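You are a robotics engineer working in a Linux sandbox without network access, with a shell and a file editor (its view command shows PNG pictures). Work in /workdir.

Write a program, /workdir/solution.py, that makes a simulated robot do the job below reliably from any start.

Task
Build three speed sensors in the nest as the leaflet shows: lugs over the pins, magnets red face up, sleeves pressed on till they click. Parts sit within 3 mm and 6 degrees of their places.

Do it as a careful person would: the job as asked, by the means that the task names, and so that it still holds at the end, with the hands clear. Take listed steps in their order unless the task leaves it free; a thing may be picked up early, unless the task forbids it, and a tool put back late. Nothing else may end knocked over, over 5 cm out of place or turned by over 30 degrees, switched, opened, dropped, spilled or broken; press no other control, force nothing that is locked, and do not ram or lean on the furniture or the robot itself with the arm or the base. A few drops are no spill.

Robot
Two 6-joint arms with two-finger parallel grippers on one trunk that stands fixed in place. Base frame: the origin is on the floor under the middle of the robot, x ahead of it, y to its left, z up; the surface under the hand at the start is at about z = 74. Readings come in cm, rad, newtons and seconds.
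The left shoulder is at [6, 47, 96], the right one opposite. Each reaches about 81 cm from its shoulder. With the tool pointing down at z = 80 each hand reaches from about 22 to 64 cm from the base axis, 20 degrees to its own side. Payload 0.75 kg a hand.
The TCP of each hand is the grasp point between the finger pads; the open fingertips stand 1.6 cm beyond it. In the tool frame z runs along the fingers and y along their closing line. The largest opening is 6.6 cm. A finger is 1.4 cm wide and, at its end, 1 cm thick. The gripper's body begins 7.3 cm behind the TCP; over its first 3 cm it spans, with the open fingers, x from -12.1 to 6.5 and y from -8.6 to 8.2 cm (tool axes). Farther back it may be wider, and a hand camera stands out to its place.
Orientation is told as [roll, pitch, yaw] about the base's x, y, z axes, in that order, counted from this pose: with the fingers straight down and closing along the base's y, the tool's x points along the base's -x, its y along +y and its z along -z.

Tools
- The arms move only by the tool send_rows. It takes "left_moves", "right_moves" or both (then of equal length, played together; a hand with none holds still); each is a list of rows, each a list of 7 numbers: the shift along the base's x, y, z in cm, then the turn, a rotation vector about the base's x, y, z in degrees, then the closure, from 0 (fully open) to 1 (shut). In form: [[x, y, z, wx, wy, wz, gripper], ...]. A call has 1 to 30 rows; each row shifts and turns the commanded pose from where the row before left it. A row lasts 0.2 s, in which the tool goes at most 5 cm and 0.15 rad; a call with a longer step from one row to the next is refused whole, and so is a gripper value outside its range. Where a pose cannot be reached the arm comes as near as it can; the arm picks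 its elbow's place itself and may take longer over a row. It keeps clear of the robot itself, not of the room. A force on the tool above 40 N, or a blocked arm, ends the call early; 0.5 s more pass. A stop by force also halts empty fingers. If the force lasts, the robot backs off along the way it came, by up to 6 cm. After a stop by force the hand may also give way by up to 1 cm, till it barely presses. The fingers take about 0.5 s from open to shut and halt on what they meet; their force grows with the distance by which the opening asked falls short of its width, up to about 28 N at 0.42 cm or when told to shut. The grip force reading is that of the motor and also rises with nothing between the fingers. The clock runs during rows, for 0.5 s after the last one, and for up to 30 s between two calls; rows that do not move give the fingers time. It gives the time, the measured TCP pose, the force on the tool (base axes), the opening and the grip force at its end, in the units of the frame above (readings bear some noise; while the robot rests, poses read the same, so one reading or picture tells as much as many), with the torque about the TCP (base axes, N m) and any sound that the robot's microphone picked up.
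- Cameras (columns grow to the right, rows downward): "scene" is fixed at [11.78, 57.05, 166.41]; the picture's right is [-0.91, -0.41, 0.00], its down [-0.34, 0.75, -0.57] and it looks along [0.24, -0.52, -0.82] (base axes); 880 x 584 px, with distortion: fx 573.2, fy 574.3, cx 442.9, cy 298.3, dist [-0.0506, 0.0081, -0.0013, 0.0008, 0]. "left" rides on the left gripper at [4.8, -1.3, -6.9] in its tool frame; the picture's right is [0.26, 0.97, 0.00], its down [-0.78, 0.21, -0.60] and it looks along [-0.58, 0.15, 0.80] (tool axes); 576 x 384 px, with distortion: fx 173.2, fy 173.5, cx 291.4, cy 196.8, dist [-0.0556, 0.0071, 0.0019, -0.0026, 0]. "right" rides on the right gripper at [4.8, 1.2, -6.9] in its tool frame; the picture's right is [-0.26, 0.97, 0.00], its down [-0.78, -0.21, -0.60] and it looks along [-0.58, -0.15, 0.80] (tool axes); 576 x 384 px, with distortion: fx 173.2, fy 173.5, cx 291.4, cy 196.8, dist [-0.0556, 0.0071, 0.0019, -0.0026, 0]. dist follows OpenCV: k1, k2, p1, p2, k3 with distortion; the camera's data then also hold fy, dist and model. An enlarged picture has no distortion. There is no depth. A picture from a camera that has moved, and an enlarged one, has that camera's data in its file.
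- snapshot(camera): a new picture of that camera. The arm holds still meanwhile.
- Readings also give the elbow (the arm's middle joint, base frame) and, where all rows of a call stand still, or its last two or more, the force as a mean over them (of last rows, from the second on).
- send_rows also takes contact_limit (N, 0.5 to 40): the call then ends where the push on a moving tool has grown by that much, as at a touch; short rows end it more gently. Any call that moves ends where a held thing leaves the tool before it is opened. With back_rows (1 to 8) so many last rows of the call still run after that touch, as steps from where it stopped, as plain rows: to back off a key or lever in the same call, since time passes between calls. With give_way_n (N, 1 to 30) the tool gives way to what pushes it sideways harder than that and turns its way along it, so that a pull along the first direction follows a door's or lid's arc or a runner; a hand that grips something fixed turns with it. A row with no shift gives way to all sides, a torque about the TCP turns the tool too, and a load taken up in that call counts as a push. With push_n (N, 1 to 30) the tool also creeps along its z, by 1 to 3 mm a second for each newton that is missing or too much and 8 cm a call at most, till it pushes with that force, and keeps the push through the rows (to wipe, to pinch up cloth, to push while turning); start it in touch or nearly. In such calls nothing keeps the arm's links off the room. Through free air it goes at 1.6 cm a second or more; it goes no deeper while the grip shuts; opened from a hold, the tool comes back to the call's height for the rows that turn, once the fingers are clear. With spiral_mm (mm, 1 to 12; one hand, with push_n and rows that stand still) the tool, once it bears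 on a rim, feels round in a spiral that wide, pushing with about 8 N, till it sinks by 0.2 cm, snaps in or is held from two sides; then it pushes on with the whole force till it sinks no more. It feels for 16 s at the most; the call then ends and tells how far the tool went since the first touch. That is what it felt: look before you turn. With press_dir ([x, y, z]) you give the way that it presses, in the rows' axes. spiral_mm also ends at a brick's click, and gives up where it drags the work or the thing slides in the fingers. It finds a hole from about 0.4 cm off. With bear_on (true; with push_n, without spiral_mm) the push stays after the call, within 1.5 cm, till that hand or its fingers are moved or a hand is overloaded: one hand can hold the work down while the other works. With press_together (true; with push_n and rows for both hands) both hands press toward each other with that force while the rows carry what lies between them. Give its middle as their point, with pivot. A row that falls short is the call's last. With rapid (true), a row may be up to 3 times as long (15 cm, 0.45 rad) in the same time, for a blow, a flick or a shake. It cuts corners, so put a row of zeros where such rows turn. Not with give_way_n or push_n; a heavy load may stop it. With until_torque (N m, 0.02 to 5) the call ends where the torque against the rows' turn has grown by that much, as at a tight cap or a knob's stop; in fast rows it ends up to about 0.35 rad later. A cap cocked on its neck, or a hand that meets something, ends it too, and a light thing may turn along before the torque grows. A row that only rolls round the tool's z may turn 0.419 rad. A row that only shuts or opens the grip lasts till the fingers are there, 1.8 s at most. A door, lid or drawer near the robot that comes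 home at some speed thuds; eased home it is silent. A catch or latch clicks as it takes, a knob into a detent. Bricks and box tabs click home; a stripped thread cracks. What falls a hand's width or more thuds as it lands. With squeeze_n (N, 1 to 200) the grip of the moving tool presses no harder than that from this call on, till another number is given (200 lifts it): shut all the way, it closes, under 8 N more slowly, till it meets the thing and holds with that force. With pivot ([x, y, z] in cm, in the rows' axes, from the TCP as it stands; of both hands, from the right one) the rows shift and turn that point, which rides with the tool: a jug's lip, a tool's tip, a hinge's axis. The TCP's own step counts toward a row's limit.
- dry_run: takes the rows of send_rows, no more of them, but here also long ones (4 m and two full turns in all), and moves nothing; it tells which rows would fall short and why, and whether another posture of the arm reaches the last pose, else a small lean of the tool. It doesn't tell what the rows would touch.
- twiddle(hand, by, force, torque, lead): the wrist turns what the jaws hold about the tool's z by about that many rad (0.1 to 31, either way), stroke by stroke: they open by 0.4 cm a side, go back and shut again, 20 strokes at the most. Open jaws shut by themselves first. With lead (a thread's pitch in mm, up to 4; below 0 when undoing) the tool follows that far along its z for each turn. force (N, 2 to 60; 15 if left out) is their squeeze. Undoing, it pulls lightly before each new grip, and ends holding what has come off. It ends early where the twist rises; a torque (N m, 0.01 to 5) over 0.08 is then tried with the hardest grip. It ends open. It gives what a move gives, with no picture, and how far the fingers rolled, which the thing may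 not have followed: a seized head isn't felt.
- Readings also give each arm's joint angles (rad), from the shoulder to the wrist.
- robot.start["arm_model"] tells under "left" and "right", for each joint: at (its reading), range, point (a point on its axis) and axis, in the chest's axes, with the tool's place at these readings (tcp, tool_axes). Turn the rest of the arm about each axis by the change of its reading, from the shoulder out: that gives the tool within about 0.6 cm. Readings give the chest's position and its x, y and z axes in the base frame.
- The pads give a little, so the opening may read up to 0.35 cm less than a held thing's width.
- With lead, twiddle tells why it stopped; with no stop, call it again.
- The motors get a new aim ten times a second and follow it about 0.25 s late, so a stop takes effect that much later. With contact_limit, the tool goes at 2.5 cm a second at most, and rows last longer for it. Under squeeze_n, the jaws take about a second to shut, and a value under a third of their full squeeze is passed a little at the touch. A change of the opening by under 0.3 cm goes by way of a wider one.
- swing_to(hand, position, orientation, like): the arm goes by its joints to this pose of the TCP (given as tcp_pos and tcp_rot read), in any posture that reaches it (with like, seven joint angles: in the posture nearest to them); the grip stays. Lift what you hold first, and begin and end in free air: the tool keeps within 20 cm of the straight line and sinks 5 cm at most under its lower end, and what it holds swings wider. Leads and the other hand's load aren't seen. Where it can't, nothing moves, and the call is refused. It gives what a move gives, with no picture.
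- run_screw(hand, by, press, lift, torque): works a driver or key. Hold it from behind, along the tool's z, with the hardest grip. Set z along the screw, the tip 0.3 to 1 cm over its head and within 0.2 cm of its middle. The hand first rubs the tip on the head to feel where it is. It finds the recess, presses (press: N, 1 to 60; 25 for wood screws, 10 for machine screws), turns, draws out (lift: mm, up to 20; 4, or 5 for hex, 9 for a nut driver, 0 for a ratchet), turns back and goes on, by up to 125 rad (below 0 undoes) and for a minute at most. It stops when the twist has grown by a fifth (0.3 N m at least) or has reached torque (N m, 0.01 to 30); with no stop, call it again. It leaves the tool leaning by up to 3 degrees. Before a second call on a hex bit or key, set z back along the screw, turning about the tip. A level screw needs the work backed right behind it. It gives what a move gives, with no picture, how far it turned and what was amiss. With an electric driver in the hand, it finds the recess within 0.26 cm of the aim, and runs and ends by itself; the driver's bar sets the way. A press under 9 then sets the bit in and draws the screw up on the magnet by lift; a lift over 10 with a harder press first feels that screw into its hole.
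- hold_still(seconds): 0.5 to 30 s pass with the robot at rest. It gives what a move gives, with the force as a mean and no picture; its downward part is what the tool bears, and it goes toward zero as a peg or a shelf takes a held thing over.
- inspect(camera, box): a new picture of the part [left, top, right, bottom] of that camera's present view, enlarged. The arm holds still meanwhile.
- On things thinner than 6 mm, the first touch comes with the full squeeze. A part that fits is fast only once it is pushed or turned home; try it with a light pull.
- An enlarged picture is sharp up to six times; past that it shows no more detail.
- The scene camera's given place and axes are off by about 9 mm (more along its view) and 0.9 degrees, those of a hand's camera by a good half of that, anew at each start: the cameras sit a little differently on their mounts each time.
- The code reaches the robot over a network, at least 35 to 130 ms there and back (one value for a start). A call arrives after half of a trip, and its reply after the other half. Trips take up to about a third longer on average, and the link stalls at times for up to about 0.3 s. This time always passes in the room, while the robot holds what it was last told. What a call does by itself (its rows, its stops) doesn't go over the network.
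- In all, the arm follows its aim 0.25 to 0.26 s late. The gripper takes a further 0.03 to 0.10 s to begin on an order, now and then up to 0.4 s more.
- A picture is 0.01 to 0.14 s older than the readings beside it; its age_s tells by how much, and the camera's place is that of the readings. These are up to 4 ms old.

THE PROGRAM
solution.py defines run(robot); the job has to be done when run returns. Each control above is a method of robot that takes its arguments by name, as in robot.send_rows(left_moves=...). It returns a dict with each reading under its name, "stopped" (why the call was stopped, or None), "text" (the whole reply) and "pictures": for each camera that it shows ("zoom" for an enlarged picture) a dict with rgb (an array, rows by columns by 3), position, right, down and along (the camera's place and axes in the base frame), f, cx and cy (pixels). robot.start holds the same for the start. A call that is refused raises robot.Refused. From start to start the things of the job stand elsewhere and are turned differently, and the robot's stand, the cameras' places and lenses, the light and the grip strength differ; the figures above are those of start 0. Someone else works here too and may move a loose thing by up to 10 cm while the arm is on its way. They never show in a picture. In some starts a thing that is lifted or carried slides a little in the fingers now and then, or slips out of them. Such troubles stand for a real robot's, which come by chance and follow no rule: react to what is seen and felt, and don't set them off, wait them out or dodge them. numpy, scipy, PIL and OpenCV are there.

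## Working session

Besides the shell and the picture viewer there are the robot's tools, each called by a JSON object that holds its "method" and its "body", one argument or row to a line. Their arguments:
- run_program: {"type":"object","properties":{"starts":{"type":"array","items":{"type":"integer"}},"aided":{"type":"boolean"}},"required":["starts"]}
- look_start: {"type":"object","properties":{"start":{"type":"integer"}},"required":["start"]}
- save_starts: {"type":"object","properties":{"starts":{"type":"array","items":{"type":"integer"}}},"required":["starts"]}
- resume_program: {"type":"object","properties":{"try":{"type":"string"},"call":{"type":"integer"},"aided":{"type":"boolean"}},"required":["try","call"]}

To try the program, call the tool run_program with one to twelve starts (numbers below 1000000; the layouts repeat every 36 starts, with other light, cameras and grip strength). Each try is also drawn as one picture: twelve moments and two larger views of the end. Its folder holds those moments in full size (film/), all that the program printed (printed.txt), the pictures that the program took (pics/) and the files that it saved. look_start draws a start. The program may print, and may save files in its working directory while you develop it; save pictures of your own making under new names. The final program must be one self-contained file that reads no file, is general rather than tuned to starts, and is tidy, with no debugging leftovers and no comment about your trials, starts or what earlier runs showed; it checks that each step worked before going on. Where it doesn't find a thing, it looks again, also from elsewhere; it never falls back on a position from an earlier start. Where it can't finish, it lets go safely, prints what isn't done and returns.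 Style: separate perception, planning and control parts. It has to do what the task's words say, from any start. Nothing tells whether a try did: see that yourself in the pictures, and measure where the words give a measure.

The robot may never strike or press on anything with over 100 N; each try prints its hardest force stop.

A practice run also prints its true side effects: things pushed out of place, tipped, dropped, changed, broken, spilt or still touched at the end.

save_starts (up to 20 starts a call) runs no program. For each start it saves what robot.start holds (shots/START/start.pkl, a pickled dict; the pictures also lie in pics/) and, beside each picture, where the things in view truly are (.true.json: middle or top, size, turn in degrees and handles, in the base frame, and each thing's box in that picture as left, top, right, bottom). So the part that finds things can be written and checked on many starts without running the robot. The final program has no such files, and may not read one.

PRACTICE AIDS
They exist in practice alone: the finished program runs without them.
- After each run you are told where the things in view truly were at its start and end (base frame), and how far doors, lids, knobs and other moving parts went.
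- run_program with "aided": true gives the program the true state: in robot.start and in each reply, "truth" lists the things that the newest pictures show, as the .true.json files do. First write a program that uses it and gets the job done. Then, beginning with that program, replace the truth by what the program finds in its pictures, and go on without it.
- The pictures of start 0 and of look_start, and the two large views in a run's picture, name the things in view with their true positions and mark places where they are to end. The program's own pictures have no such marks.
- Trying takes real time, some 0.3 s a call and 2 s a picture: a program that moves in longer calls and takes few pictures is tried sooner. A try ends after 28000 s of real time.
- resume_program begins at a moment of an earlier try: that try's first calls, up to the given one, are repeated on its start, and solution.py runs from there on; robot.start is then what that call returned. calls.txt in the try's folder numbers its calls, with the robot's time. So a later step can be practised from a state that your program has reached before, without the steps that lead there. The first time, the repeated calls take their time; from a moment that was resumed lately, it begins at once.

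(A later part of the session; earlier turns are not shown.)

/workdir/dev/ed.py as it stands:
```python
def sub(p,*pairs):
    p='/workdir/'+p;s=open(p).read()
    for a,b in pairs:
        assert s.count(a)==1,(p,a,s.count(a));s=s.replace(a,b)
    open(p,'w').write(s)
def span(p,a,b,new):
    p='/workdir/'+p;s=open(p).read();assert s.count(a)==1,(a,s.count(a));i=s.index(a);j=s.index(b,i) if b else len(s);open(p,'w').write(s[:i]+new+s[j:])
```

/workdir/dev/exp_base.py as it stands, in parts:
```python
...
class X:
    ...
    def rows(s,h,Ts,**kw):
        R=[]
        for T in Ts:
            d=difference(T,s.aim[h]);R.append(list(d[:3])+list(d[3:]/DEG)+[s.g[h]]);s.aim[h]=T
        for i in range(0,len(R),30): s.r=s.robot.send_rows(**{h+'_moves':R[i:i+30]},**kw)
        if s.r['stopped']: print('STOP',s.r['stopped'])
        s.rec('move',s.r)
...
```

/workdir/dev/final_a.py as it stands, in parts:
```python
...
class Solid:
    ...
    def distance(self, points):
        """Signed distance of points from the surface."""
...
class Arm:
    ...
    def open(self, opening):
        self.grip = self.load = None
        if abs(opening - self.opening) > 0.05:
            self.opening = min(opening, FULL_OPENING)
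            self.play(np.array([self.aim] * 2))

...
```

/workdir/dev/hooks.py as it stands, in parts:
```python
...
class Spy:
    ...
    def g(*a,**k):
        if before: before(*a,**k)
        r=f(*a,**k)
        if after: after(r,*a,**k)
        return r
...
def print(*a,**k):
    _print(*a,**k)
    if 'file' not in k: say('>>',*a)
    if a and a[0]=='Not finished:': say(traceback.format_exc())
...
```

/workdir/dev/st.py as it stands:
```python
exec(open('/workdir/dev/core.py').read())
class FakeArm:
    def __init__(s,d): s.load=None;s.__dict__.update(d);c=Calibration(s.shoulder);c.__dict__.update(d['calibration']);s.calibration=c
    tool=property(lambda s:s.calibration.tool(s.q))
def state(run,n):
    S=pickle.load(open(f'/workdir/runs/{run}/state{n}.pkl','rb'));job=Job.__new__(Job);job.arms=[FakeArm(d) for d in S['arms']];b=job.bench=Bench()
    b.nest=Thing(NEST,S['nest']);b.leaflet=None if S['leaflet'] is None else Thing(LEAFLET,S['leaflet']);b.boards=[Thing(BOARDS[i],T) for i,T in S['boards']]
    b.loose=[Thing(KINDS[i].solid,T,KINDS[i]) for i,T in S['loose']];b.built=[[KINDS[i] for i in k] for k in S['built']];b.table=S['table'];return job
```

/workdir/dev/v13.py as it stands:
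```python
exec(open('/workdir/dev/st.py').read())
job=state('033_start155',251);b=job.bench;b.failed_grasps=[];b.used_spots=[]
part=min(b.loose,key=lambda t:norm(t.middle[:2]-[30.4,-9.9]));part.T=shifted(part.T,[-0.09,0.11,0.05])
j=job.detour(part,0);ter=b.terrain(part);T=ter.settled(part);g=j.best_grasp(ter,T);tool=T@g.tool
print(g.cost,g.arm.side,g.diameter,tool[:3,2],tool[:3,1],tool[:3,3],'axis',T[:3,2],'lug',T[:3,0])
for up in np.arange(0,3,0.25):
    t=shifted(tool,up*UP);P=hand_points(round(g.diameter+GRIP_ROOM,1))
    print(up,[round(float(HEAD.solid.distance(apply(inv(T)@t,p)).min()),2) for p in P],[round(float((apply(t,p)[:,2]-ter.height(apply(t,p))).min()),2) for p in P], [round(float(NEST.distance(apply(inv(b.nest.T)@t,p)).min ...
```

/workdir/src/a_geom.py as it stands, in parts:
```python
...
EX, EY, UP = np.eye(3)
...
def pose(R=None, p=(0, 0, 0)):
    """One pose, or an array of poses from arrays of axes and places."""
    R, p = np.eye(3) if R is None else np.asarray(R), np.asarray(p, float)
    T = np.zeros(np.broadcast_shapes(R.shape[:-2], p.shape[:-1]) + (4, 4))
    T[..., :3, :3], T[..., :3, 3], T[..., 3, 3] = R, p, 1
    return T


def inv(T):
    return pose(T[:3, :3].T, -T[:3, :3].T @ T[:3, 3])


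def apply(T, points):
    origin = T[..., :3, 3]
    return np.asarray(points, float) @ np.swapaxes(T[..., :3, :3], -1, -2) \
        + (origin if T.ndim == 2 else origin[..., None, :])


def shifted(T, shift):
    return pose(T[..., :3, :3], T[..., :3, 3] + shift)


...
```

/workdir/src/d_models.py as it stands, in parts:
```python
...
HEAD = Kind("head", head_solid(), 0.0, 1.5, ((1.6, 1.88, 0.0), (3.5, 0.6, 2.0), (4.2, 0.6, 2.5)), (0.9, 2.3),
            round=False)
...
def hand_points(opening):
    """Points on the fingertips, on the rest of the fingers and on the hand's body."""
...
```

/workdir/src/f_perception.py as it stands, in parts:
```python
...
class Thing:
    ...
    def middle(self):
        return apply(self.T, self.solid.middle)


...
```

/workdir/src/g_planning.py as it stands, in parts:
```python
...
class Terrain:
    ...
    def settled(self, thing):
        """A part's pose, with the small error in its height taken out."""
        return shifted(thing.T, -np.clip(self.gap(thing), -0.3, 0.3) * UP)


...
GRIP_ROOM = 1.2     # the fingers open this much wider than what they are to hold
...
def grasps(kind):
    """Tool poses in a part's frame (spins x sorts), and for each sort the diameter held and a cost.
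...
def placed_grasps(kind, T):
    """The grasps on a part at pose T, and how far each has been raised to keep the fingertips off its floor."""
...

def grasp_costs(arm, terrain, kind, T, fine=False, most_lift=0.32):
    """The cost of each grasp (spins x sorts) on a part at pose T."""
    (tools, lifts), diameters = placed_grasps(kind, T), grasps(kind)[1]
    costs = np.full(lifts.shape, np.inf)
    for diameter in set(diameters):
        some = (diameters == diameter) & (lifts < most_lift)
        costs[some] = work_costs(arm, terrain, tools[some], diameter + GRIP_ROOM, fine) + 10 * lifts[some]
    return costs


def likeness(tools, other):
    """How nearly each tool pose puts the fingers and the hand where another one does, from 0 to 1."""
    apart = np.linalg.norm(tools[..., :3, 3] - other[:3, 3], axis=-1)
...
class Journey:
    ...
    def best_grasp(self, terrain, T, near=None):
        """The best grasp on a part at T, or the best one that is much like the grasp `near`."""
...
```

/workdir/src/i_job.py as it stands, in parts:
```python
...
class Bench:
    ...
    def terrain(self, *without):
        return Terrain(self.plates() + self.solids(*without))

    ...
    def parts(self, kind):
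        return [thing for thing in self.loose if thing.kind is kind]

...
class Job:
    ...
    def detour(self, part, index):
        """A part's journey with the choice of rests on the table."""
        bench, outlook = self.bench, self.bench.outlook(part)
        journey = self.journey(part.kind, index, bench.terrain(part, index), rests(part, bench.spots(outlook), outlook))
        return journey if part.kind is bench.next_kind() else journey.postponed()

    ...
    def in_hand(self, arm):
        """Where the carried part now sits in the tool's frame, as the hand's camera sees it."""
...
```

```bash
cd /workdir && export OMP_NUM_THREADS=1 && python3 - <<'E'
exec(open('dev/ed.py').read())
sub('src/g_planning.py',("""def grasp_costs(arm, terrain, kind, T, fine=False, most_lift=0.32):""",
'''def grazes(kind, T, tool, opening):
    """Whether the fingertips would meet the part itself on their way down to a tool pose."""
    tips = apply(shifted(tool, np.arange(0.5, 2.1, 0.25)[:, None] * UP), hand_points(round(opening, 1))[0])
    return kind.solid.distance(apply(inv(T), tips)).min() < 0.1


def grasp_costs(arm, terrain, kind, T, fine=False, most_lift=0.32):'''),
("""diameter + GRIP_ROOM, fine) + 10 * lifts[some]
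    return costs
""","""diameter + GRIP_ROOM, fine) + 10 * lifts[some]
    if not kind.round and 0.1 < abs(T[2, 2]) < 0.99:    # the flange of a tilted head overhangs
        for sort in np.flatnonzero(np.isfinite(costs[0])):
            costs[0, sort] += 10 * grazes(kind, T, tools[0, sort], diameters[sort] + GRIP_ROOM)
    return costs
"""))
E
./mk.py dev; cat dev/core.py | head -8; time python3 dev/v13.py | head -8; grep -n "def apply" -A8 src/a_geom.py; grep -n "def shifted" -A8 src/a_geom.py
```

```text
import pickle,json,glob,time,sys
from PIL import Image
for f in sorted(glob.glob('/workdir/src/*.py')): exec(compile(open(f).read(),f,'exec'))
np.set_printoptions(precision=3,suppress=True,linewidth=170)
def sheet(ims,cols,out='/tmp/m.png'):
    h=max(i.shape[0] for i in ims);w=max(i.shape[1] for i in ims)
    W=np.zeros((h*((len(ims)+cols-1)//cols),w*cols,3),np.uint8)
    for k,i in enumerate(ims): W[k//cols*h:k//cols*h+i.shape[0],k%cols*w:k%cols*w+i.shape[1]]=i
15.58077101310686 right 0.6 [-0.22   0.072 -0.973] [-0.086 -0.995 -0.054] [28.143 -8.858 75.841] axis [-0.951  0.098 -0.292] lug [0.007 0.954 0.299]
0.0 [0.6, 0.56, 3.92] [0.08, 1.53, 5.4] [6.86, 6.03, 3.81]
0.25 [0.59, 0.61, 4.17] [0.33, 1.78, 5.65] [6.87, 6.15, 4.06]
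0.5 [0.57, 0.72, 4.42] [0.58, 2.03, 5.9] [6.88, 6.27, 4.3]
0.75 [0.59, 0.87, 4.67] [0.83, 2.28, 6.15] [6.91, 6.39, 4.55]
1.0 [0.67, 1.05, 4.92] [1.08, 2.53, 6.4] [6.94, 6.47, 4.8]
1.25 [0.8, 1.24, 5.17] [1.33, 2.78, 6.65] [6.99, 6.57, 5.05]
1.5 [0.96, 1.45, 5.42] [1.58, 3.03, 6.9] [7.04, 6.67, 5.3]
58:def apply(T, points):
59-    origin = T[..., :3, 3]
60-    return np.asarray(points, float) @ np.swapaxes(T[..., :3, :3], -1, -2) \
61-        + (origin if T.ndim == 2 else origin[..., None, :])
62-
63-
64-def shifted(T, shift):
65-    return pose(T[..., :3, :3], T[..., :3, 3] + shift)
66-
64:def shifted(T, shift):
65-    return pose(T[..., :3, :3], T[..., :3, 3] + shift)
66-
67-
68-def turned(T, vector, about):
69-    R = rot(vector)
70-    return pose(R @ T[:3, :3], about + R @ (T[:3, 3] - about))
71-
72-
real	0m15.223s
user	0m14.841s
sys	0m0.317s
```

```bash
cd /workdir && export OMP_NUM_THREADS=1 && cat > dev/v14.py <<'E'
exec(open('/workdir/dev/st.py').read())
import os,re
real=grazes
for run in sys.argv[1:]:
    ns=sorted(int(x[5:-4]) for x in os.listdir(f'/workdir/runs/{run}') if x.startswith('state'))
    job=state(run,ns[0]);b=job.bench;b.failed_grasps=[];b.used_spots=[]
    for part in b.parts(HEAD):
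        if 0.1<abs(part.T[2,2])<0.99:
            j=job.detour(part,1);ter=b.terrain(part);T=ter.settled(part);out=[]
            for grazes in (lambda *a:False,real):
                t=time.time();g=j.best_grasp(ter,T);out.append((round(g.cost,1),g.arm.side,g.diameter,(T@g.tool)[:3,2].round(2),round(time.time()-t,2)))
            print(run,part.middle.round(0),T[2,2].round(2),*out)
E
(python3 dev/v14.py 032_start2{0,1,2,3,4,5} 030_start{40,45,48} 033_start{56,60,61} > /tmp/a.txt 2>&1 & python3 dev/v14.py 031_start{111,119,76,79,81,86} 030_start{75,83,91} 033_start{112,84} > /tmp/b.txt 2>&1; wait); cat /tmp/a.txt /tmp/b.txt | sed 's/np.float64//g;s/array//g;s/  */ /g'
```

```text
030_start40 [35. 3. 75.] -0.3 ((12.6), 'left', (1.88), ([ 0.38, -0.18, -0.91]), 0.02) ((12.6), 'left', (0.6), ([ 0.17, -0.05, -0.98]), 0.05)
030_start45 [47. 14. 75.] -0.28 ((14.9), 'left', (1.88), ([ 0.07, -0.4 , -0.91]), 0.02) ((17.9), 'left', (0.6), ([-0.01, -0.17, -0.99]), 0.04)
031_start119 [ 30. -10. 75.] -0.29 ((12.7), 'right', (1.88), ([ 0.53, -0. , -0.85]), 0.02) ((15.7), 'right', (0.6), ([-0.22, 0.07, -0.97]), 0.04)
031_start76 [35. 3. 75.] -0.29 ((12.6), 'left', (1.88), ([ 0.38, -0.18, -0.91]), 0.03) ((12.6), 'left', (0.6), ([ 0.17, -0.04, -0.98]), 0.07)
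031_start81 [47. 14. 75.] -0.29 ((14.7), 'left', (1.88), ([ 0.13, -0.39, -0.91]), 0.02) ((17.7), 'left', (0.6), ([ 0.05, -0.16, -0.99]), 0.03)
031_start86 [41. 6. 75.] 0.11 ((9.0), 'left', (1.88), ([-0.15, -0.49, -0.86]), 0.04) ((9.0), 'left', (1.88), ([-0.15, -0.49, -0.86]), 0.11)
030_start83 [ 31. -10. 75.] -0.29 ((12.7), 'right', (1.88), ([ 0.53, -0. , -0.85]), 0.02) ((15.7), 'right', (0.6), ([-0.09, 0.06, -0.99]), 0.04)
033_start112 [35. 3. 75.] -0.29 ((12.6), 'left', (1.88), ([ 0.38, -0.18, -0.91]), 0.03) ((12.6), 'left', (0.6), ([ 0.16, -0.04, -0.99]), 0.05)
```

```bash
cd /workdir && export OMP_NUM_THREADS=1 && for r in 030_start40 030_start45 031_start119 031_start76 031_start81 030_start83 033_start112 033_start155; do echo == $r; ./lg $r 0 700 | grep -A9 "MOVE head.*tilt 10[3-9]" | grep "MOVE\|lined\|closed\|Setback\|held\|grasp" | awk '!(/grasp/ && p~/grasp/){print} {p=$0}' | cut -c1-110; done
```

```text
== 030_start40
273 MOVE head [35.4 2.52 74.99] tilt 107.2 yaw 63 to 1 stops 289
273 grasp left cost 21.3 d 1.88 lean -25 az -212 q [-1.08 0.69 1.65 0.54 0.5 2.2]
286 lined: left -0.13 rt [-2.2 0.2] turn [0.6 0.5 0.2] Fz 4.6 [-0.7 1.] [0.5 -1.4] [1. -0.9] [-0.9 0.7] [-0.8 
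292 lined: left 0.02 rt [0.8 -0.3] turn [0.1 0.1 -0.1] Fz 4.5 [0.7 -1.5] [-1.1 -0.2] [-0.7 -0.2] [0.1 -0.4] [-
293 closed 1.74 25.2
295 #34 held head e0.89 c0.69 n212 moved [-0.07 0.02 -0.03] [0.13 -0.31 0.16]
311 MOVE head [40.98 33.98 74.79] tilt 106.6 yaw -97 to 1 stops 289
311 grasp left cost 13.4 d 0.6 lean -32 az -12 q [-0.32 0.87 1.36 -0.1 1.46 -0.06]
313 >> Setback: a head is not where it was seen
322 MOVE head [40.67 34.1 75.18] tilt 90.0 yaw -102 to 1 stops 289
322 grasp left cost 9.2 d 1.88 lean -37 az -12 q [-0.31 0.87 1.37 -0.11 1.55 -0.04]
== 030_start45
485 MOVE head [47.03 14.18 75.07] tilt 106.5 yaw -167 to 0 stops 289
485 grasp left cost 21.4 d 1.88 lean -24 az -252 q [-0.56 0.7 1.63 -0.58 0.6 -2.]
498 lined: left -0.03 rt [-4.1 -1.7] turn [0.4 0.8 -0.4] Fz 4.3 [-0.3 0.2] [0.6 0.4] [1.6 -0.1] [2.7 0.3] [2.7
505 lined: left -0.05 rt [0.7 1.] turn [-0.3 0. 0.1] Fz 4.7 [0.1 -1.6] [-0.5 0.7] [-0.5 -0.3] [-0.2 -0.7] [-1.
506 closed 1.75 23.3
507 !! stopped in row 11 (left hand): the held thing left the tool; the commanded pose is now the measured one
507 >> Setback: the part has slipped out of the fingers
== 031_start119
229 MOVE head [30.36 -9.93 75.03] tilt 106.9 yaw 90 to 0 stops 289
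229 grasp left cost 23.9 d 1.88 lean 32 az -5 q [-1.34 1.12 0.81 0.6 1.15 -1.47]
241 lined: left 0.06 rt [0.1 -0.6] turn [0.3 -0.2 -0.] Fz 3.1 [0.6 -0.7] [-1.3 0.] [0.6 -0.1] [1. -1.] [1.9 -1
242 closed 1.74 22.9
244 #33 held head e0.90 c0.83 n112 moved [0.42 -0.03 0.23] [0.53 15.62 0.01]
247 #34 held head e0.84 c0.88 n113 moved [0. -0.01 -0.] [-0. -0.11 0.01]
288 MOVE head [31.01 32.09 75.03] tilt 106.6 yaw -158 to 0 stops 289
288 grasp left cost 17.8 d 0.6 lean -31 az -77 q [-0.89 0.59 1.99 0.47 1.06 0.05]
290 >> Setback: a head is not where it was seen
299 MOVE head [34.13 24.91 75.01] tilt 106.8 yaw -23 to 0 stops 289
299 grasp left cost 13.6 d 0.6 lean -32 az -108 q [-0.97 0.67 1.79 0.53 1.07 0.55]
313 lined: left 0.19 rt [0.5 0.6] turn [0.4 -0.2 -0.1] Fz 19.0 [-0.5 0.1] [-0.4 -0.] [-0. -0.] [0.4 -0.5] [-0.
314 closed 0.47 30.5
316 #44 held head e0.86 c0.51 n194 moved [-0.2 0.12 0.08] [0.24 0.76 0.05]
319 #45 held head e0.84 c0.57 n197 moved [0. 0.01 0.] [-0.11 -0.07 -0.46]
== 031_start76
257 MOVE head [35.24 2.57 75.05] tilt 107.1 yaw 63 to 1 stops 289
257 grasp left cost 21.3 d 1.88 lean -25 az -212 q [-1.08 0.69 1.66 0.55 0.5 2.19]
270 lined: left 0.03 rt [-0.7 0.8] turn [0.7 0.4 0.2] Fz 3.9 [0.1 -0.3] [0.2 -0.4] [0.9 -1.] [0.6 -0.3] [0.2 0
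271 closed 1.72 24.6
273 #32 held head e0.85 c0.67 n213 moved [0.04 0.02 0.09] [-1.06 1.55 -1.12]
277 #33 held head e0.81 c0.69 n213 moved [-0. 0. -0.01] [-0.03 0.09 0.1]
289 MOVE head [40.97 34.06 74.86] tilt 106.5 yaw -98 to 1 stops 289
289 grasp left cost 13.4 d 0.6 lean -31 az -12 q [-0.32 0.86 1.36 -0.09 1.46 -0.06]
291 >> Setback: a head is not where it was seen
300 MOVE head [40.65 34.17 75.24] tilt 90.0 yaw -101 to 1 stops 289
300 grasp left cost 9.2 d 1.88 lean -37 az -11 q [-0.31 0.87 1.38 -0.11 1.54 -0.05]
== 031_start81
390 MOVE head [47.04 14.31 74.99] tilt 107.0 yaw -166 to 0 stops 289
390 grasp left cost 21.1 d 1.88 lean -24 az -252 q [-0.57 0.68 1.68 -0.57 0.51 -2.]
402 lined: left -0.03 rt [-0.3 -0.4] turn [0.1 0. -0.1] Fz 4.5 [1. -0.6] [-0.5 0.3] [-1.2 0.1] [0.8 0.5] [-0.3
403 closed 1.75 23.1
405 #72 held head e0.90 c0.69 n204 moved [-0.12 -0.07 0.09] [1.18 0.13 0.54]
408 #73 held head e0.90 c0.71 n204 moved [0. -0. -0.01] [-0.3 -0.03 -0.02]
419 MOVE head [39.85 35.04 74.95] tilt 106.8 yaw 97 to 0 stops 289
419 grasp left cost 13.6 d 0.6 lean -32 az 12 q [-0.19 0.79 1.52 -0.18 1.37 -0.32]
433 lined: left 0.16 rt [0.3 0.1] turn [-0.4 0.3 0.] Fz 15.4 [0.7 0.4] [-0.8 0.6] [0.1 0.3] [-0. 0.1] [0.2 0.2
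434 closed 0.47 32.2
436 #76 held head e0.88 c0.60 n207 moved [0.03 -0.46 0.04] [-1.1 0.47 0.15]
439 #77 held head e0.85 c0.57 n209 moved [0. 0. -0.01] [0.02 -0.06 -0.64]
== 030_start83
239 MOVE head [30.51 -9.88 74.97] tilt 107.1 yaw 89 to 0 stops 289
239 grasp right cost 23.6 d 0.6 lean 2 az -5 q [1.03 0.61 1.75 -0.01 0.72 1.13]
252 lined: left -0.00 rt [-0. -0.1] turn [-0.3 0.1 -0.1] Fz 4.9 [1.1 0.9] [-0.3 0.4] [-0.2 0.1] [-0.1 0.4] [0.
253 closed 0.46 31.9
255 #29 held head e0.79 c0.94 n71 moved [0.42 -0.15 0.28] [-2.9 10.82 -0.39]
266 MOVE head [31.02 20.07 75.05] tilt 106.7 yaw -23 to 0 stops 289
266 grasp left cost 13.6 d 0.6 lean -32 az -109 q [-1.09 0.72 1.67 0.46 1.17 0.52]
281 lined: left 0.21 rt [0.3 1.1] turn [0.5 -0.2 -0.6] Fz 20.6 [-0.7 -0.1] [0. -0.6] [0.1 -0.1] [0.2 -0.3] [-0
282 closed 0.49 23.9
284 #33 held head e0.82 c0.48 n191 moved [-0.41 -0.02 -0.05] [0.01 -0.42 -0.79]
287 #34 held head e0.83 c0.56 n190 moved [0. 0.02 0.] [-0.17 0.1 -0.7]
336 MOVE head [30.45 -9.79 75.76] tilt 106.9 yaw 90 to 0 stops 289
336 grasp left cost 23.2 d 1.88 lean 32 az -5 q [-1.34 1.11 0.8 0.6 1.17 -1.46]
338 >> Setback: a head is not where it was seen
348 MOVE head [30.62 -9.71 75.01] tilt 106.8 yaw 87 to 0 stops 289
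348 grasp right cost 23.6 d 0.6 lean 2 az -8 q [1.03 0.62 1.74 -0.01 0.73 1.17]
360 lined: left -0.01 rt [-0. 0.] turn [-0.3 0.2 -0.1] Fz 5.8 [-0.5 1.5] [-1. -0.1] [-0.6 -0.1] [1. -0.1] [0.6
361 closed 0.47 31.4
363 #46 held head e0.39 c1.00 n66 moved [-0.18 -0.2 -0.09] [0.42 0.49 1.53]
365 #47 held head e0.42 c0.88 n72 moved [-0.27 1.07 0.41] [-5.96 3.3 1.91]
379 MOVE head [51.2 -12.92 75.53] tilt 108.0 yaw 173 to 0 stops 289
379 grasp right cost 15.7 d 0.6 lean -33 az -102 q [0.46 0.77 1.56 0.86 0.63 1.58]
382 >> Setback: a head is not where it was seen
== 033_start112
264 MOVE head [35.24 2.59 74.97] tilt 106.8 yaw 63 to 1 stops 289
264 grasp left cost 14.3 d 1.88 lean 32 az -32 q [-1.1 0.68 1.73 0.9 0.41 -1.31]
276 lined: left 0.86 rt [3.1 -1.] turn [-0.2 -0. 0.1] Fz 12.3 [0.4 -0.2] [0.8 -1.3] [1.1 -0.9] [2.4 -1.1] [2.8
283 lined: left -0.48 rt [-4.1 1.] turn [0.8 0.6 0.5] Fz 3.9 [-0.4 1.] [0.4 -0.] [-0.1 0.] [2.5 -0.] [2.8 -0.3
288 lined: left 0.07 rt [1.2 -0.4] turn [0.2 0.1 -0.1] Fz 4.9 [1.2 -0.1] [-0.6 0.] [-0.3 -0.4] [-1. -0.3]
289 closed 1.75 22.7
291 #32 held head e0.62 c0.91 n117 moved [0.04 -0.21 0.44] [1.87 11.95 0.62]
== 033_start155
260 MOVE head [30.41 -9.91 75.] tilt 107.0 yaw 90 to 0 stops 289
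260 grasp right cost 14.1 d 1.88 lean 32 az -5 q [1.23 0.61 1.89 -0.94 0.67 2.09]
273 lined: left 1.00 rt [1.7 -0.6] turn [-0.2 -0.7 -0.2] Fz 18.2 [-0.3 -1.3] [-0.7 -0.] [-0.5 -0.2] [0.5 -0.6]
278 lined: left 0.93 rt [1.2 0.3] turn [-0.4 -0.3 -0.3] Fz 15.1 [-0.7 0.3] [-0.3 -1.2] [0.1 0.7] [0.6 0.9]
278 >> Setback: the fingers do not get to the head
288 MOVE head [31.96 18.71 75.04] tilt 107.0 yaw -22 to 0 stops 289
288 grasp left cost 13.5 d 1.88 lean -25 az -108 q [-1.01 0.65 1.74 0.41 1.04 0.59]
301 lined: left 0.07 rt [-0.6 0.8] turn [0.3 0.4 0.2] Fz 4.1 [-0.5 0.5] [-0.8 0.2] [0.8 -0.1] [-0.1 -0.5] [-0.
302 closed 1.76 22.5
304 #39 held head e0.88 c0.60 n204 moved [0.1 -0.01 0.1] [-0.44 0.81 0.03]
306 #40 held head e0.86 c0.64 n204 moved [0. 0. 0.01] [-0.02 -0.1 0.02]
355 MOVE head [30.54 -9.75 74.97] tilt 106.9 yaw 89 to 1 stops 289
355 grasp right cost 20.8 d 0.6 lean 13 az -185 q [0.94 0.67 1.65 0.29 0.91 -2.31]
369 lined: left -0.00 rt [-0.2 -0.7] turn [-0.1 0.2 0.2] Fz 3.8 [-0.7 1.] [-0.5 0.3] [0.2 -0.1] [0.3 -0.5] [-0
370 closed 0.48 31.8
372 #50 held head e0.87 c0.86 n166 moved [0. -0.04 0.07] [0.08 -0.24 0.84]
374 #51 held head e0.93 c0.87 n166 moved [-0.01 0. 0.] [0.09 -0.07 -0.15]
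```

```bash
cd /workdir && export OMP_NUM_THREADS=1 && cat > dev/v15.py <<'E'
exec(open('/workdir/dev/st.py').read())
import os,re
for run in sys.argv[1:]:
    ns=sorted(int(x[5:-4]) for x in os.listdir(f'/workdir/runs/{run}') if x.startswith('state'))
    job=state(run,ns[0]);b=job.bench;b.failed_grasps=[];b.used_spots=[]
    for part in b.parts(HEAD):
        if 0.1<abs(part.T[2,2])<0.99:
            j=job.detour(part,1);ter=b.terrain(part);T=ter.settled(part);grazes=lambda *a:False
            tools=placed_grasps(HEAD,T)[0][0];D=grasps(HEAD)[1];rows=[]
            for arm,ih in zip(job.arms,j.in_hand()):
                c=(grasp_costs(arm,ter,HEAD,T)+ih)[0]
                for s in np.argsort(c)[:6]:
                    if np.isfinite(c[s]):
                        tips=apply(shifted(tools[s],np.arange(0.5,2.1,0.25)[:,None]*UP),hand_points(round(D[s]+GRIP_ROOM,1))[0])
                        d=HEAD.solid.distance(apply(inv(T),tips)).min(1)
                        rows.append((c[s],arm.side,D[s],(inv(T)@tools[s])[:3,2].round(2),(inv(T)@tools[s])[:3,1].round(2),d.min().round(2),0.5+0.25*d.argmin()))
            print(run)
            for r in sorted(rows,key=lambda r:r[0])[:7]: print('  %.1f'%r[0],*r[1:])
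E
python3 dev/v15.py 030_start45 033_start112 031_start119
```

```text
030_start45
  14.9 left 1.88 [-0.26 -0.96 -0.13] [ 0.97 -0.26 -0.  ] -0.06 1.0
  15.2 left 1.88 [-0.25 -0.93 -0.26] [-0.97  0.26  0.  ] -0.02 1.0
  15.4 left 1.88 [-0.25 -0.93 -0.26] [ 0.97 -0.26 -0.  ] -0.02 1.0
  15.8 left 1.88 [-0.24 -0.89 -0.38] [-0.97  0.26  0.  ] 0.04 1.0
  17.1 left 1.88 [-0.5  -0.86 -0.13] [ 0.87 -0.5  -0.  ] 0.01 0.75
  17.9 left 0.6 [-0.26 -0.96  0.13] [ 0.97 -0.26 -0.  ] 0.44 1.0
033_start112
  12.6 left 1.88 [-0.26  0.96 -0.13] [-0.97 -0.26 -0.  ] -0.06 1.0
  12.6 left 0.6 [-0.26  0.96  0.13] [-0.97 -0.26 -0.  ] 0.44 1.0
  12.7 left 0.6 [-0.25  0.93  0.26] [-0.97 -0.26 -0.  ] 0.39 0.5
  13.1 left 0.6 [-0.25  0.93  0.26] [-0.97 -0.26 -0.  ] 0.58 0.5
  13.2 right 0.6 [-0.25  0.93  0.26] [-0.97 -0.26 -0.  ] 0.39 0.5
  13.2 right 0.6 [-0.26  0.96  0.13] [-0.97 -0.26 -0.  ] 0.44 1.0
  13.3 left 0.6 [-0.24  0.89  0.38] [-0.97 -0.26 -0.  ] 0.32 0.5
031_start119
  12.7 right 1.88 [-0.25  0.93 -0.26] [0.97 0.26 0.  ] -0.02 1.0
  14.5 left 1.88 [-0.25  0.93 -0.26] [0.97 0.26 0.  ] -0.02 1.0
  15.5 right 1.88 [ 0.    0.97 -0.26] [ 1. -0.  0.] -0.1 1.25
  15.7 right 0.6 [-0.22  0.84  0.5 ] [-0.97 -0.26 -0.  ] 0.57 0.5
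  15.7 right 0.6 [-0.24  0.89  0.38] [-0.97 -0.26 -0.  ] 0.32 0.5
  16.4 right 0.6 [-0.24  0.89  0.38] [-0.97 -0.26 -0.  ] 0.58 0.5
  16.6 right 0.6 [-0.21  0.77  0.61] [-0.97 -0.26 -0.  ] 0.57 0.5
```

{"method": "run_program", "body": {
  "starts": [148,117,191,52,53,41]
}}

```text
start 148: the program ran to its end; ended at 1342 s after 828 calls; force stops 0; side effects: none; picture: runs/034_start148/film.png
truly, at the start (base frame, cm): sensor head middle [48.5, 34.0, 77.2], turned 166.0 degrees; seal ring middle [36.1, -27.7, 75.2], turned 50.0 degrees; ring magnet middle [40.4, 6.7, 74.4], turned -53.0 degrees; copper coil middle [54.2, -18.8, 74.8], turned 103.0 degrees; sensor head middle [34.8, 2.7, 74.9], turned -164.0 degrees; seal ring middle [45.1, -27.1, 75.2], turned -16.0 degrees; ring magnet middle [32.1, -10.0, 74.4], turned -11.0 degrees; copper coil middle [59.1, -22.6, 74.8], turned -79.0 degrees; sensor head middle [30.8, 12.0, 77.2], turned 177.0 degrees; seal ring middle [57.2, -35.8, 74.4], turned -66.0 degrees; ring magnet middle [33.8, 28.8, 74.4], turned 153.0 degrees; copper coil middle [40.3, -51.6, 74.8], turned 98.0 degrees; sensor sleeve middle [34.1, -20.3, 75.8], turned 106.0 degrees; sensor sleeve middle [61.2, -41.8, 75.8], turned -25.0 degrees; sensor sleeve middle [47.4, -48.7, 75.8], turned -31.0 degrees; head kit board middle [44.5, 19.5, 75.2], turned -90.0 degrees
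truly, at the end (base frame, cm): sensor head middle [45.4, -0.4, 78.2], turned -90.0 degrees; seal ring middle [46.3, -15.5, 77.7], turned 79.0 degrees; ring magnet middle [46.2, -0.5, 79.1], turned -23.0 degrees; sensor head middle [45.5, -8.0, 78.1], turned -90.0 degrees; seal ring middle [46.3, -8.0, 77.7], turned 1.0 degrees; ring magnet middle [46.3, -15.5, 79.1], turned -23.0 degrees; sensor head middle [45.5, -15.5, 78.1], turned -90.0 degrees; seal ring middle [46.3, -0.5, 77.7], turned -4.0 degrees; ring magnet middle [46.3, -7.9, 79.1], turned 32.0 degrees; sensor sleeve middle [46.3, -8.0, 79.9], turned 106.0 degrees; sensor sleeve middle [46.3, -0.5, 79.9], turned 20.0 degrees; sensor sleeve middle [46.3, -15.5, 79.9], turned 13.0 degrees; coil kit board middle [44.5, -35.5, 74.6], turned -90.0 degrees; head kit board middle [44.5, 19.5, 75.2], turned -90.0 degrees
Sensor 1 is built.
Sensor 2 is built.
Sensor 3 is built.

start 117: the program ran to its end; ended at 2023 s after 1058 calls; force stops 0; side effects: none; picture: runs/034_start117/film.png
truly, at the start (base frame, cm): sensor head middle [51.8, 12.9, 77.2], turned 87.0 degrees; seal ring middle [38.6, -48.4, 74.4], turned 148.0 degrees; ring magnet middle [46.9, 41.2, 74.4], turned 12.0 degrees; copper coil middle [36.7, -31.4, 75.6], turned -177.0 degrees; sensor head middle [36.2, 40.1, 77.2], turned 82.0 degrees; seal ring middle [31.5, -20.9, 74.4], turned -92.0 degrees; ring magnet middle [32.9, 11.0, 74.4], turned 23.0 degrees; copper coil middle [44.4, -47.0, 74.8], turned 165.0 degrees; sensor head middle [46.1, 14.5, 74.9], turned -119.0 degrees; seal ring middle [34.0, -14.3, 74.4], turned 7.0 degrees; ring magnet middle [50.7, 20.5, 75.2], turned 45.0 degrees; copper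 coil middle [56.8, -32.1, 74.8], turned -129.0 degrees; sensor sleeve middle [59.2, -2.6, 75.8], turned -15.0 degrees; sensor sleeve middle [68.0, -21.8, 75.8], turned -65.0 degrees; sensor sleeve middle [55.2, -16.5, 75.8], turned 80.0 degrees; coil kit board middle [44.5, -30.5, 74.6], turned -90.0 degrees
truly, at the end (base frame, cm): sensor head middle [45.5, 4.5, 78.2], turned -90.0 degrees; seal ring middle [46.3, -10.5, 77.7], turned 171.0 degrees; copper coil middle [46.4, -10.4, 80.3], turned -157.0 degrees; sensor head middle [45.5, -2.9, 78.2], turned -90.0 degrees; seal ring middle [46.2, 4.5, 77.7], turned 28.0 degrees; ring magnet middle [46.4, -10.5, 79.1], turned 8.0 degrees; copper coil middle [46.3, 4.5, 80.3], turned -24.0 degrees; sensor head middle [45.5, -10.4, 78.2], turned -90.0 degrees; seal ring middle [46.3, -3.0, 77.7], turned -39.0 degrees; ring magnet middle [46.3, 4.5, 79.1], turned 18.0 degrees; sensor sleeve middle [46.3, 4.5, 79.9], turned -15.0 degrees; sensor sleeve middle [46.3, -2.9, 79.9], turned -32.0 degrees; sensor sleeve middle [46.3, -10.4, 79.9], turned 94.0 degrees; coil kit board middle [44.5, -30.5, 74.6], turned -90.0 degrees; head kit board middle [51.9, 26.2, 75.2], turned -91.0 degrees
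Sensor 1 is built.
Sensor 2 is built.
Sensor 3 is built.

start 191: the program ran to its end; ended at 1595 s after 906 calls; force stops 0; side effects: none; picture: runs/034_start191/film.png
truly, at the start (base frame, cm): sensor head middle [51.0, 6.1, 75.2], turned 46.0 degrees; seal ring middle [55.9, -8.0, 74.4], turned 71.0 degrees; ring magnet middle [28.9, 13.7, 74.4], turned 37.0 degrees; copper coil middle [35.7, -14.6, 74.8], turned 62.0 degrees; sensor head middle [38.5, 39.9, 78.0], turned 1.0 degrees; seal ring middle [26.1, -33.2, 74.4], turned 165.0 degrees; ring magnet middle [45.5, 41.0, 75.2], turned -115.0 degrees; copper coil middle [28.8, -4.5, 74.8], turned -164.0 degrees; sensor head middle [29.4, -9.7, 74.9], turned -137.0 degrees; seal ring middle [55.0, -2.0, 74.4], turned 40.0 degrees; ring magnet middle [54.2, 16.9, 74.4], turned -46.0 degrees; copper coil middle [35.9, -23.4, 75.6], turned -17.0 degrees; sensor sleeve middle [54.2, -34.6, 75.8], turned -21.0 degrees; sensor sleeve middle [49.2, -2.8, 75.8], turned -99.0 degrees; sensor sleeve middle [26.8, -22.2, 75.2], turned -87.0 degrees; head kit board middle [45.8, 32.2, 75.2], turned -90.0 degrees
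truly, at the end (base frame, cm): sensor head middle [40.4, -5.5, 78.2], turned -90.0 degrees; seal ring middle [41.3, 2.0, 77.7], turned 86.0 degrees; ring magnet middle [41.3, 2.0, 79.1], turned 53.0 degrees; copper coil middle [41.3, 2.0, 80.3], turned 107.0 degrees; sensor head middle [40.5, 9.5, 78.1], turned -91.0 degrees; seal ring middle [41.2, -5.5, 77.7], turned 104.0 degrees; ring magnet middle [41.3, 9.5, 79.1], turned -146.0 degrees; copper coil middle [41.3, 9.5, 80.3], turned -155.0 degrees; sensor head middle [40.5, 2.0, 78.1], turned -90.0 degrees; seal ring middle [41.3, 9.5, 77.7], turned 55.0 degrees; ring magnet middle [41.2, -5.6, 79.1], turned -79.0 degrees; copper coil middle [41.3, -5.6, 80.3], turned -31.0 degrees; sensor sleeve middle [41.3, -5.5, 79.9], turned 7.0 degrees; sensor sleeve middle [41.3, 2.0, 79.9], turned -99.0 degrees; sensor sleeve middle [41.3, 9.5, 79.9], turned 165.0 degrees; coil kit board middle [39.3, -27.4, 74.6], turned -89.0 degrees
Setback: sensor 1 does not look as it should
Sensor 1 is built.
Sensor 2 is built.
Sensor 3 is built.

start 52: the program ran to its end; ended at 1253 s after 809 calls; force stops 0; side effects: none; picture: runs/034_start52/film.png
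truly, at the start (base frame, cm): sensor head middle [60.1, 31.1, 77.2], turned 110.0 degrees; seal ring middle [33.7, -22.5, 74.4], turned 15.0 degrees; ring magnet middle [36.4, 3.1, 74.4], turned -145.0 degrees; copper coil middle [58.2, -24.9, 74.8], turned -132.0 degrees; sensor head middle [31.7, 10.7, 77.2], turned 152.0 degrees; seal ring middle [32.7, -48.3, 74.4], turned -166.0 degrees; ring magnet middle [61.2, 10.7, 74.4], turned -158.0 degrees; copper coil middle [33.3, -36.4, 74.8], turned -158.0 degrees; sensor head middle [52.2, -1.8, 77.2], turned -32.0 degrees; seal ring middle [49.6, -51.3, 74.4], turned 170.0 degrees; ring magnet middle [33.1, -5.7, 74.4], turned -164.0 degrees; copper coil middle [43.7, -52.3, 74.8], turned 157.0 degrees; sensor sleeve middle [55.6, -10.0, 75.8], turned -162.0 degrees; sensor sleeve middle [60.7, -7.3, 75.8], turned 31.0 degrees; sensor sleeve middle [58.2, -36.1, 75.8], turned 41.0 degrees; coil kit board middle [44.5, -35.5, 74.6], turned -90.0 degrees
truly, at the end (base frame, cm): sensor head middle [45.4, -0.5, 78.1], turned -90.0 degrees; seal ring middle [46.3, -15.5, 77.7], turned 1.0 degrees; ring magnet middle [46.3, -8.0, 79.1], turned -158.0 degrees; sensor head middle [45.5, -15.5, 78.1], turned -90.0 degrees; seal ring middle [46.2, -0.4, 77.7], turned 0.0 degrees; copper coil middle [46.3, -15.5, 80.3], turned -125.0 degrees; sensor head middle [45.4, -8.0, 78.1], turned -90.0 degrees; seal ring middle [46.3, -8.0, 77.7], turned -145.0 degrees; ring magnet middle [46.3, -15.5, 79.1], turned 168.0 degrees; copper coil middle [46.2, -8.0, 80.3], turned -157.0 degrees; sensor sleeve middle [46.3, -8.0, 79.9], turned -178.0 degrees; sensor sleeve middle [46.3, -0.5, 79.9], turned 1.0 degrees; sensor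 sleeve middle [46.3, -15.5, 79.9], turned 87.0 degrees; coil kit board middle [44.5, -35.5, 74.6], turned -90.0 degrees; head kit board middle [44.5, 19.5, 75.2], turned -90.0 degrees
Setback: a sleeve is not where it was seen
Sensor 1 is built.
Sensor 2 is built.
Sensor 3 is built.

start 53: the program ran to its end; ended at 1325 s after 831 calls; force stops 0; side effects: none; picture: runs/034_start53/film.png
truly, at the start (base frame, cm): sensor head middle [59.7, 12.4, 77.2], turned 175.0 degrees; seal ring middle [50.2, -16.4, 75.2], turned 58.0 degrees; ring magnet middle [65.3, 24.3, 74.4], turned -100.0 degrees; copper coil middle [30.9, -8.4, 74.8], turned 52.0 degrees; sensor head middle [34.5, 25.3, 77.2], turned -108.0 degrees; seal ring middle [40.0, -33.2, 74.4], turned -178.0 degrees; ring magnet middle [31.3, 32.4, 74.4], turned 47.0 degrees; copper coil middle [59.1, -7.7, 74.8], turned 106.0 degrees; sensor head middle [62.5, 31.6, 77.2], turned 30.0 degrees; seal ring middle [33.0, -17.7, 74.4], turned -148.0 degrees; ring magnet middle [35.5, 44.9, 74.4], turned -67.0 degrees; copper coil middle [47.8, -32.9, 74.8], turned 95.0 degrees; sensor sleeve middle [38.9, -7.4, 75.8], turned -70.0 degrees; sensor sleeve middle [43.7, -26.4, 76.6], turned -162.0 degrees; sensor sleeve middle [36.1, 2.8, 75.8], turned -118.0 degrees; coil kit board middle [46.2, -20.4, 74.6], turned -88.0 degrees
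truly, at the end (base frame, cm): sensor head middle [45.4, 14.5, 78.2], turned -90.0 degrees; seal ring middle [46.3, -0.5, 77.7], turned 72.0 degrees; copper coil middle [46.2, 14.5, 80.3], turned 67.0 degrees; sensor head middle [45.4, 7.0, 78.1], turned -90.0 degrees; seal ring middle [46.2, 7.0, 77.7], turned 77.0 degrees; ring magnet middle [46.2, 7.0, 79.1], turned -61.0 degrees; sensor head middle [45.5, -0.5, 78.1], turned -91.0 degrees; seal ring middle [46.2, 14.5, 77.7], turned 150.0 degrees; ring magnet middle [46.2, 14.5, 79.1], turned -98.0 degrees; copper coil middle [46.3, -0.4, 80.3], turned 70.0 degrees; sensor sleeve middle [46.3, 7.0, 79.9], turned -57.0 degrees; sensor sleeve middle [46.3, -0.5, 79.9], turned -101.0 degrees; sensor sleeve middle [46.3, 14.5, 79.9], turned -104.0 degrees; head kit board middle [44.5, 34.5, 75.2], turned -90.0 degrees; coil kit board middle [46.2, -20.4, 74.6], turned -88.0 degrees
Sensor 1 is built.
Sensor 2 is built.
Sensor 3 is built.

start 41: the program ran to its end; ended at 999 s after 362 calls; force stops 0; side effects: none; picture: runs/034_start41/film.png
truly, at the start (base frame, cm): sensor head middle [53.5, 15.0, 77.2], turned 35.0 degrees; seal ring middle [27.4, -31.7, 74.4], turned 115.0 degrees; ring magnet middle [38.8, 46.9, 74.4], turned -74.0 degrees; copper coil middle [50.4, -11.5, 74.8], turned 18.0 degrees; sensor head middle [53.6, -2.5, 77.2], turned 93.0 degrees; seal ring middle [57.3, 3.1, 74.4], turned 5.0 degrees; ring magnet middle [37.6, 20.2, 75.2], turned 96.0 degrees; copper coil middle [31.4, 8.1, 74.8], turned -52.0 degrees; sensor head middle [30.3, 42.9, 77.2], turned 5.0 degrees; seal ring middle [65.3, -15.9, 74.4], turned 26.0 degrees; ring magnet middle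 [63.6, 38.6, 74.4], turned -129.0 degrees; copper coil middle [57.9, -24.7, 74.8], turned -140.0 degrees; sensor sleeve middle [46.1, -40.5, 75.8], turned -108.0 degrees; sensor sleeve middle [27.3, -25.0, 75.8], turned -23.0 degrees; sensor sleeve middle [31.3, -7.2, 75.8], turned 34.0 degrees; coil kit board middle [39.5, -25.5, 74.6], turned -90.0 degrees
truly, at the end (base frame, cm): sensor head middle [40.5, 2.0, 78.2], turned -90.0 degrees; seal ring middle [27.4, -31.7, 74.4], turned 115.0 degrees; ring magnet middle [38.8, 46.9, 74.4], turned -74.0 degrees; copper coil middle [50.4, -11.5, 74.8], turned 18.0 degrees; sensor head middle [34.4, 5.2, 76.0], turned -152.0 degrees; seal ring middle [57.3, 3.1, 74.4], turned 5.0 degrees; ring magnet middle [37.6, 20.2, 75.2], turned 96.0 degrees; copper coil middle [31.4, 8.3, 74.8], turned -46.0 degrees; sensor head middle [40.4, 9.5, 78.2], turned -90.0 degrees; seal ring middle [65.3, -15.9, 74.4], turned 26.0 degrees; ring magnet middle [63.6, 38.6, 74.4], turned -129.0 degrees; copper coil middle [57.9, -24.7, 74.8], turned -140.0 degrees; sensor sleeve middle [46.1, -40.5, 75.8], turned -108.0 degrees; sensor sleeve middle [27.3, -25.0, 75.8], turned -23.0 degrees; sensor sleeve middle [14.6, 7.4, 5.8], turned -146.0 degrees; head kit board middle [37.6, 28.6, 75.2], turned -90.0 degrees
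Setback: a head is not where it was seen
Setback: no grip on a head leads to its place
Setback: no grip on a head leads to its place
Setback: no grip on a head leads to its place
Setback: no grip on a head leads to its place
Setback: no grip on a head leads to its place
Setback: no grip on a head leads to its place
Setback: no grip on a head leads to its place
Setback: no grip on a head leads to its place
Not finished: dev limit
Sensor 1 lacks its head, ring, magnet, coil, sleeve.
Sensor 2 lacks its ring, magnet, coil, sleeve.
Sensor 3 lacks its ring, magnet, coil, sleeve.
```

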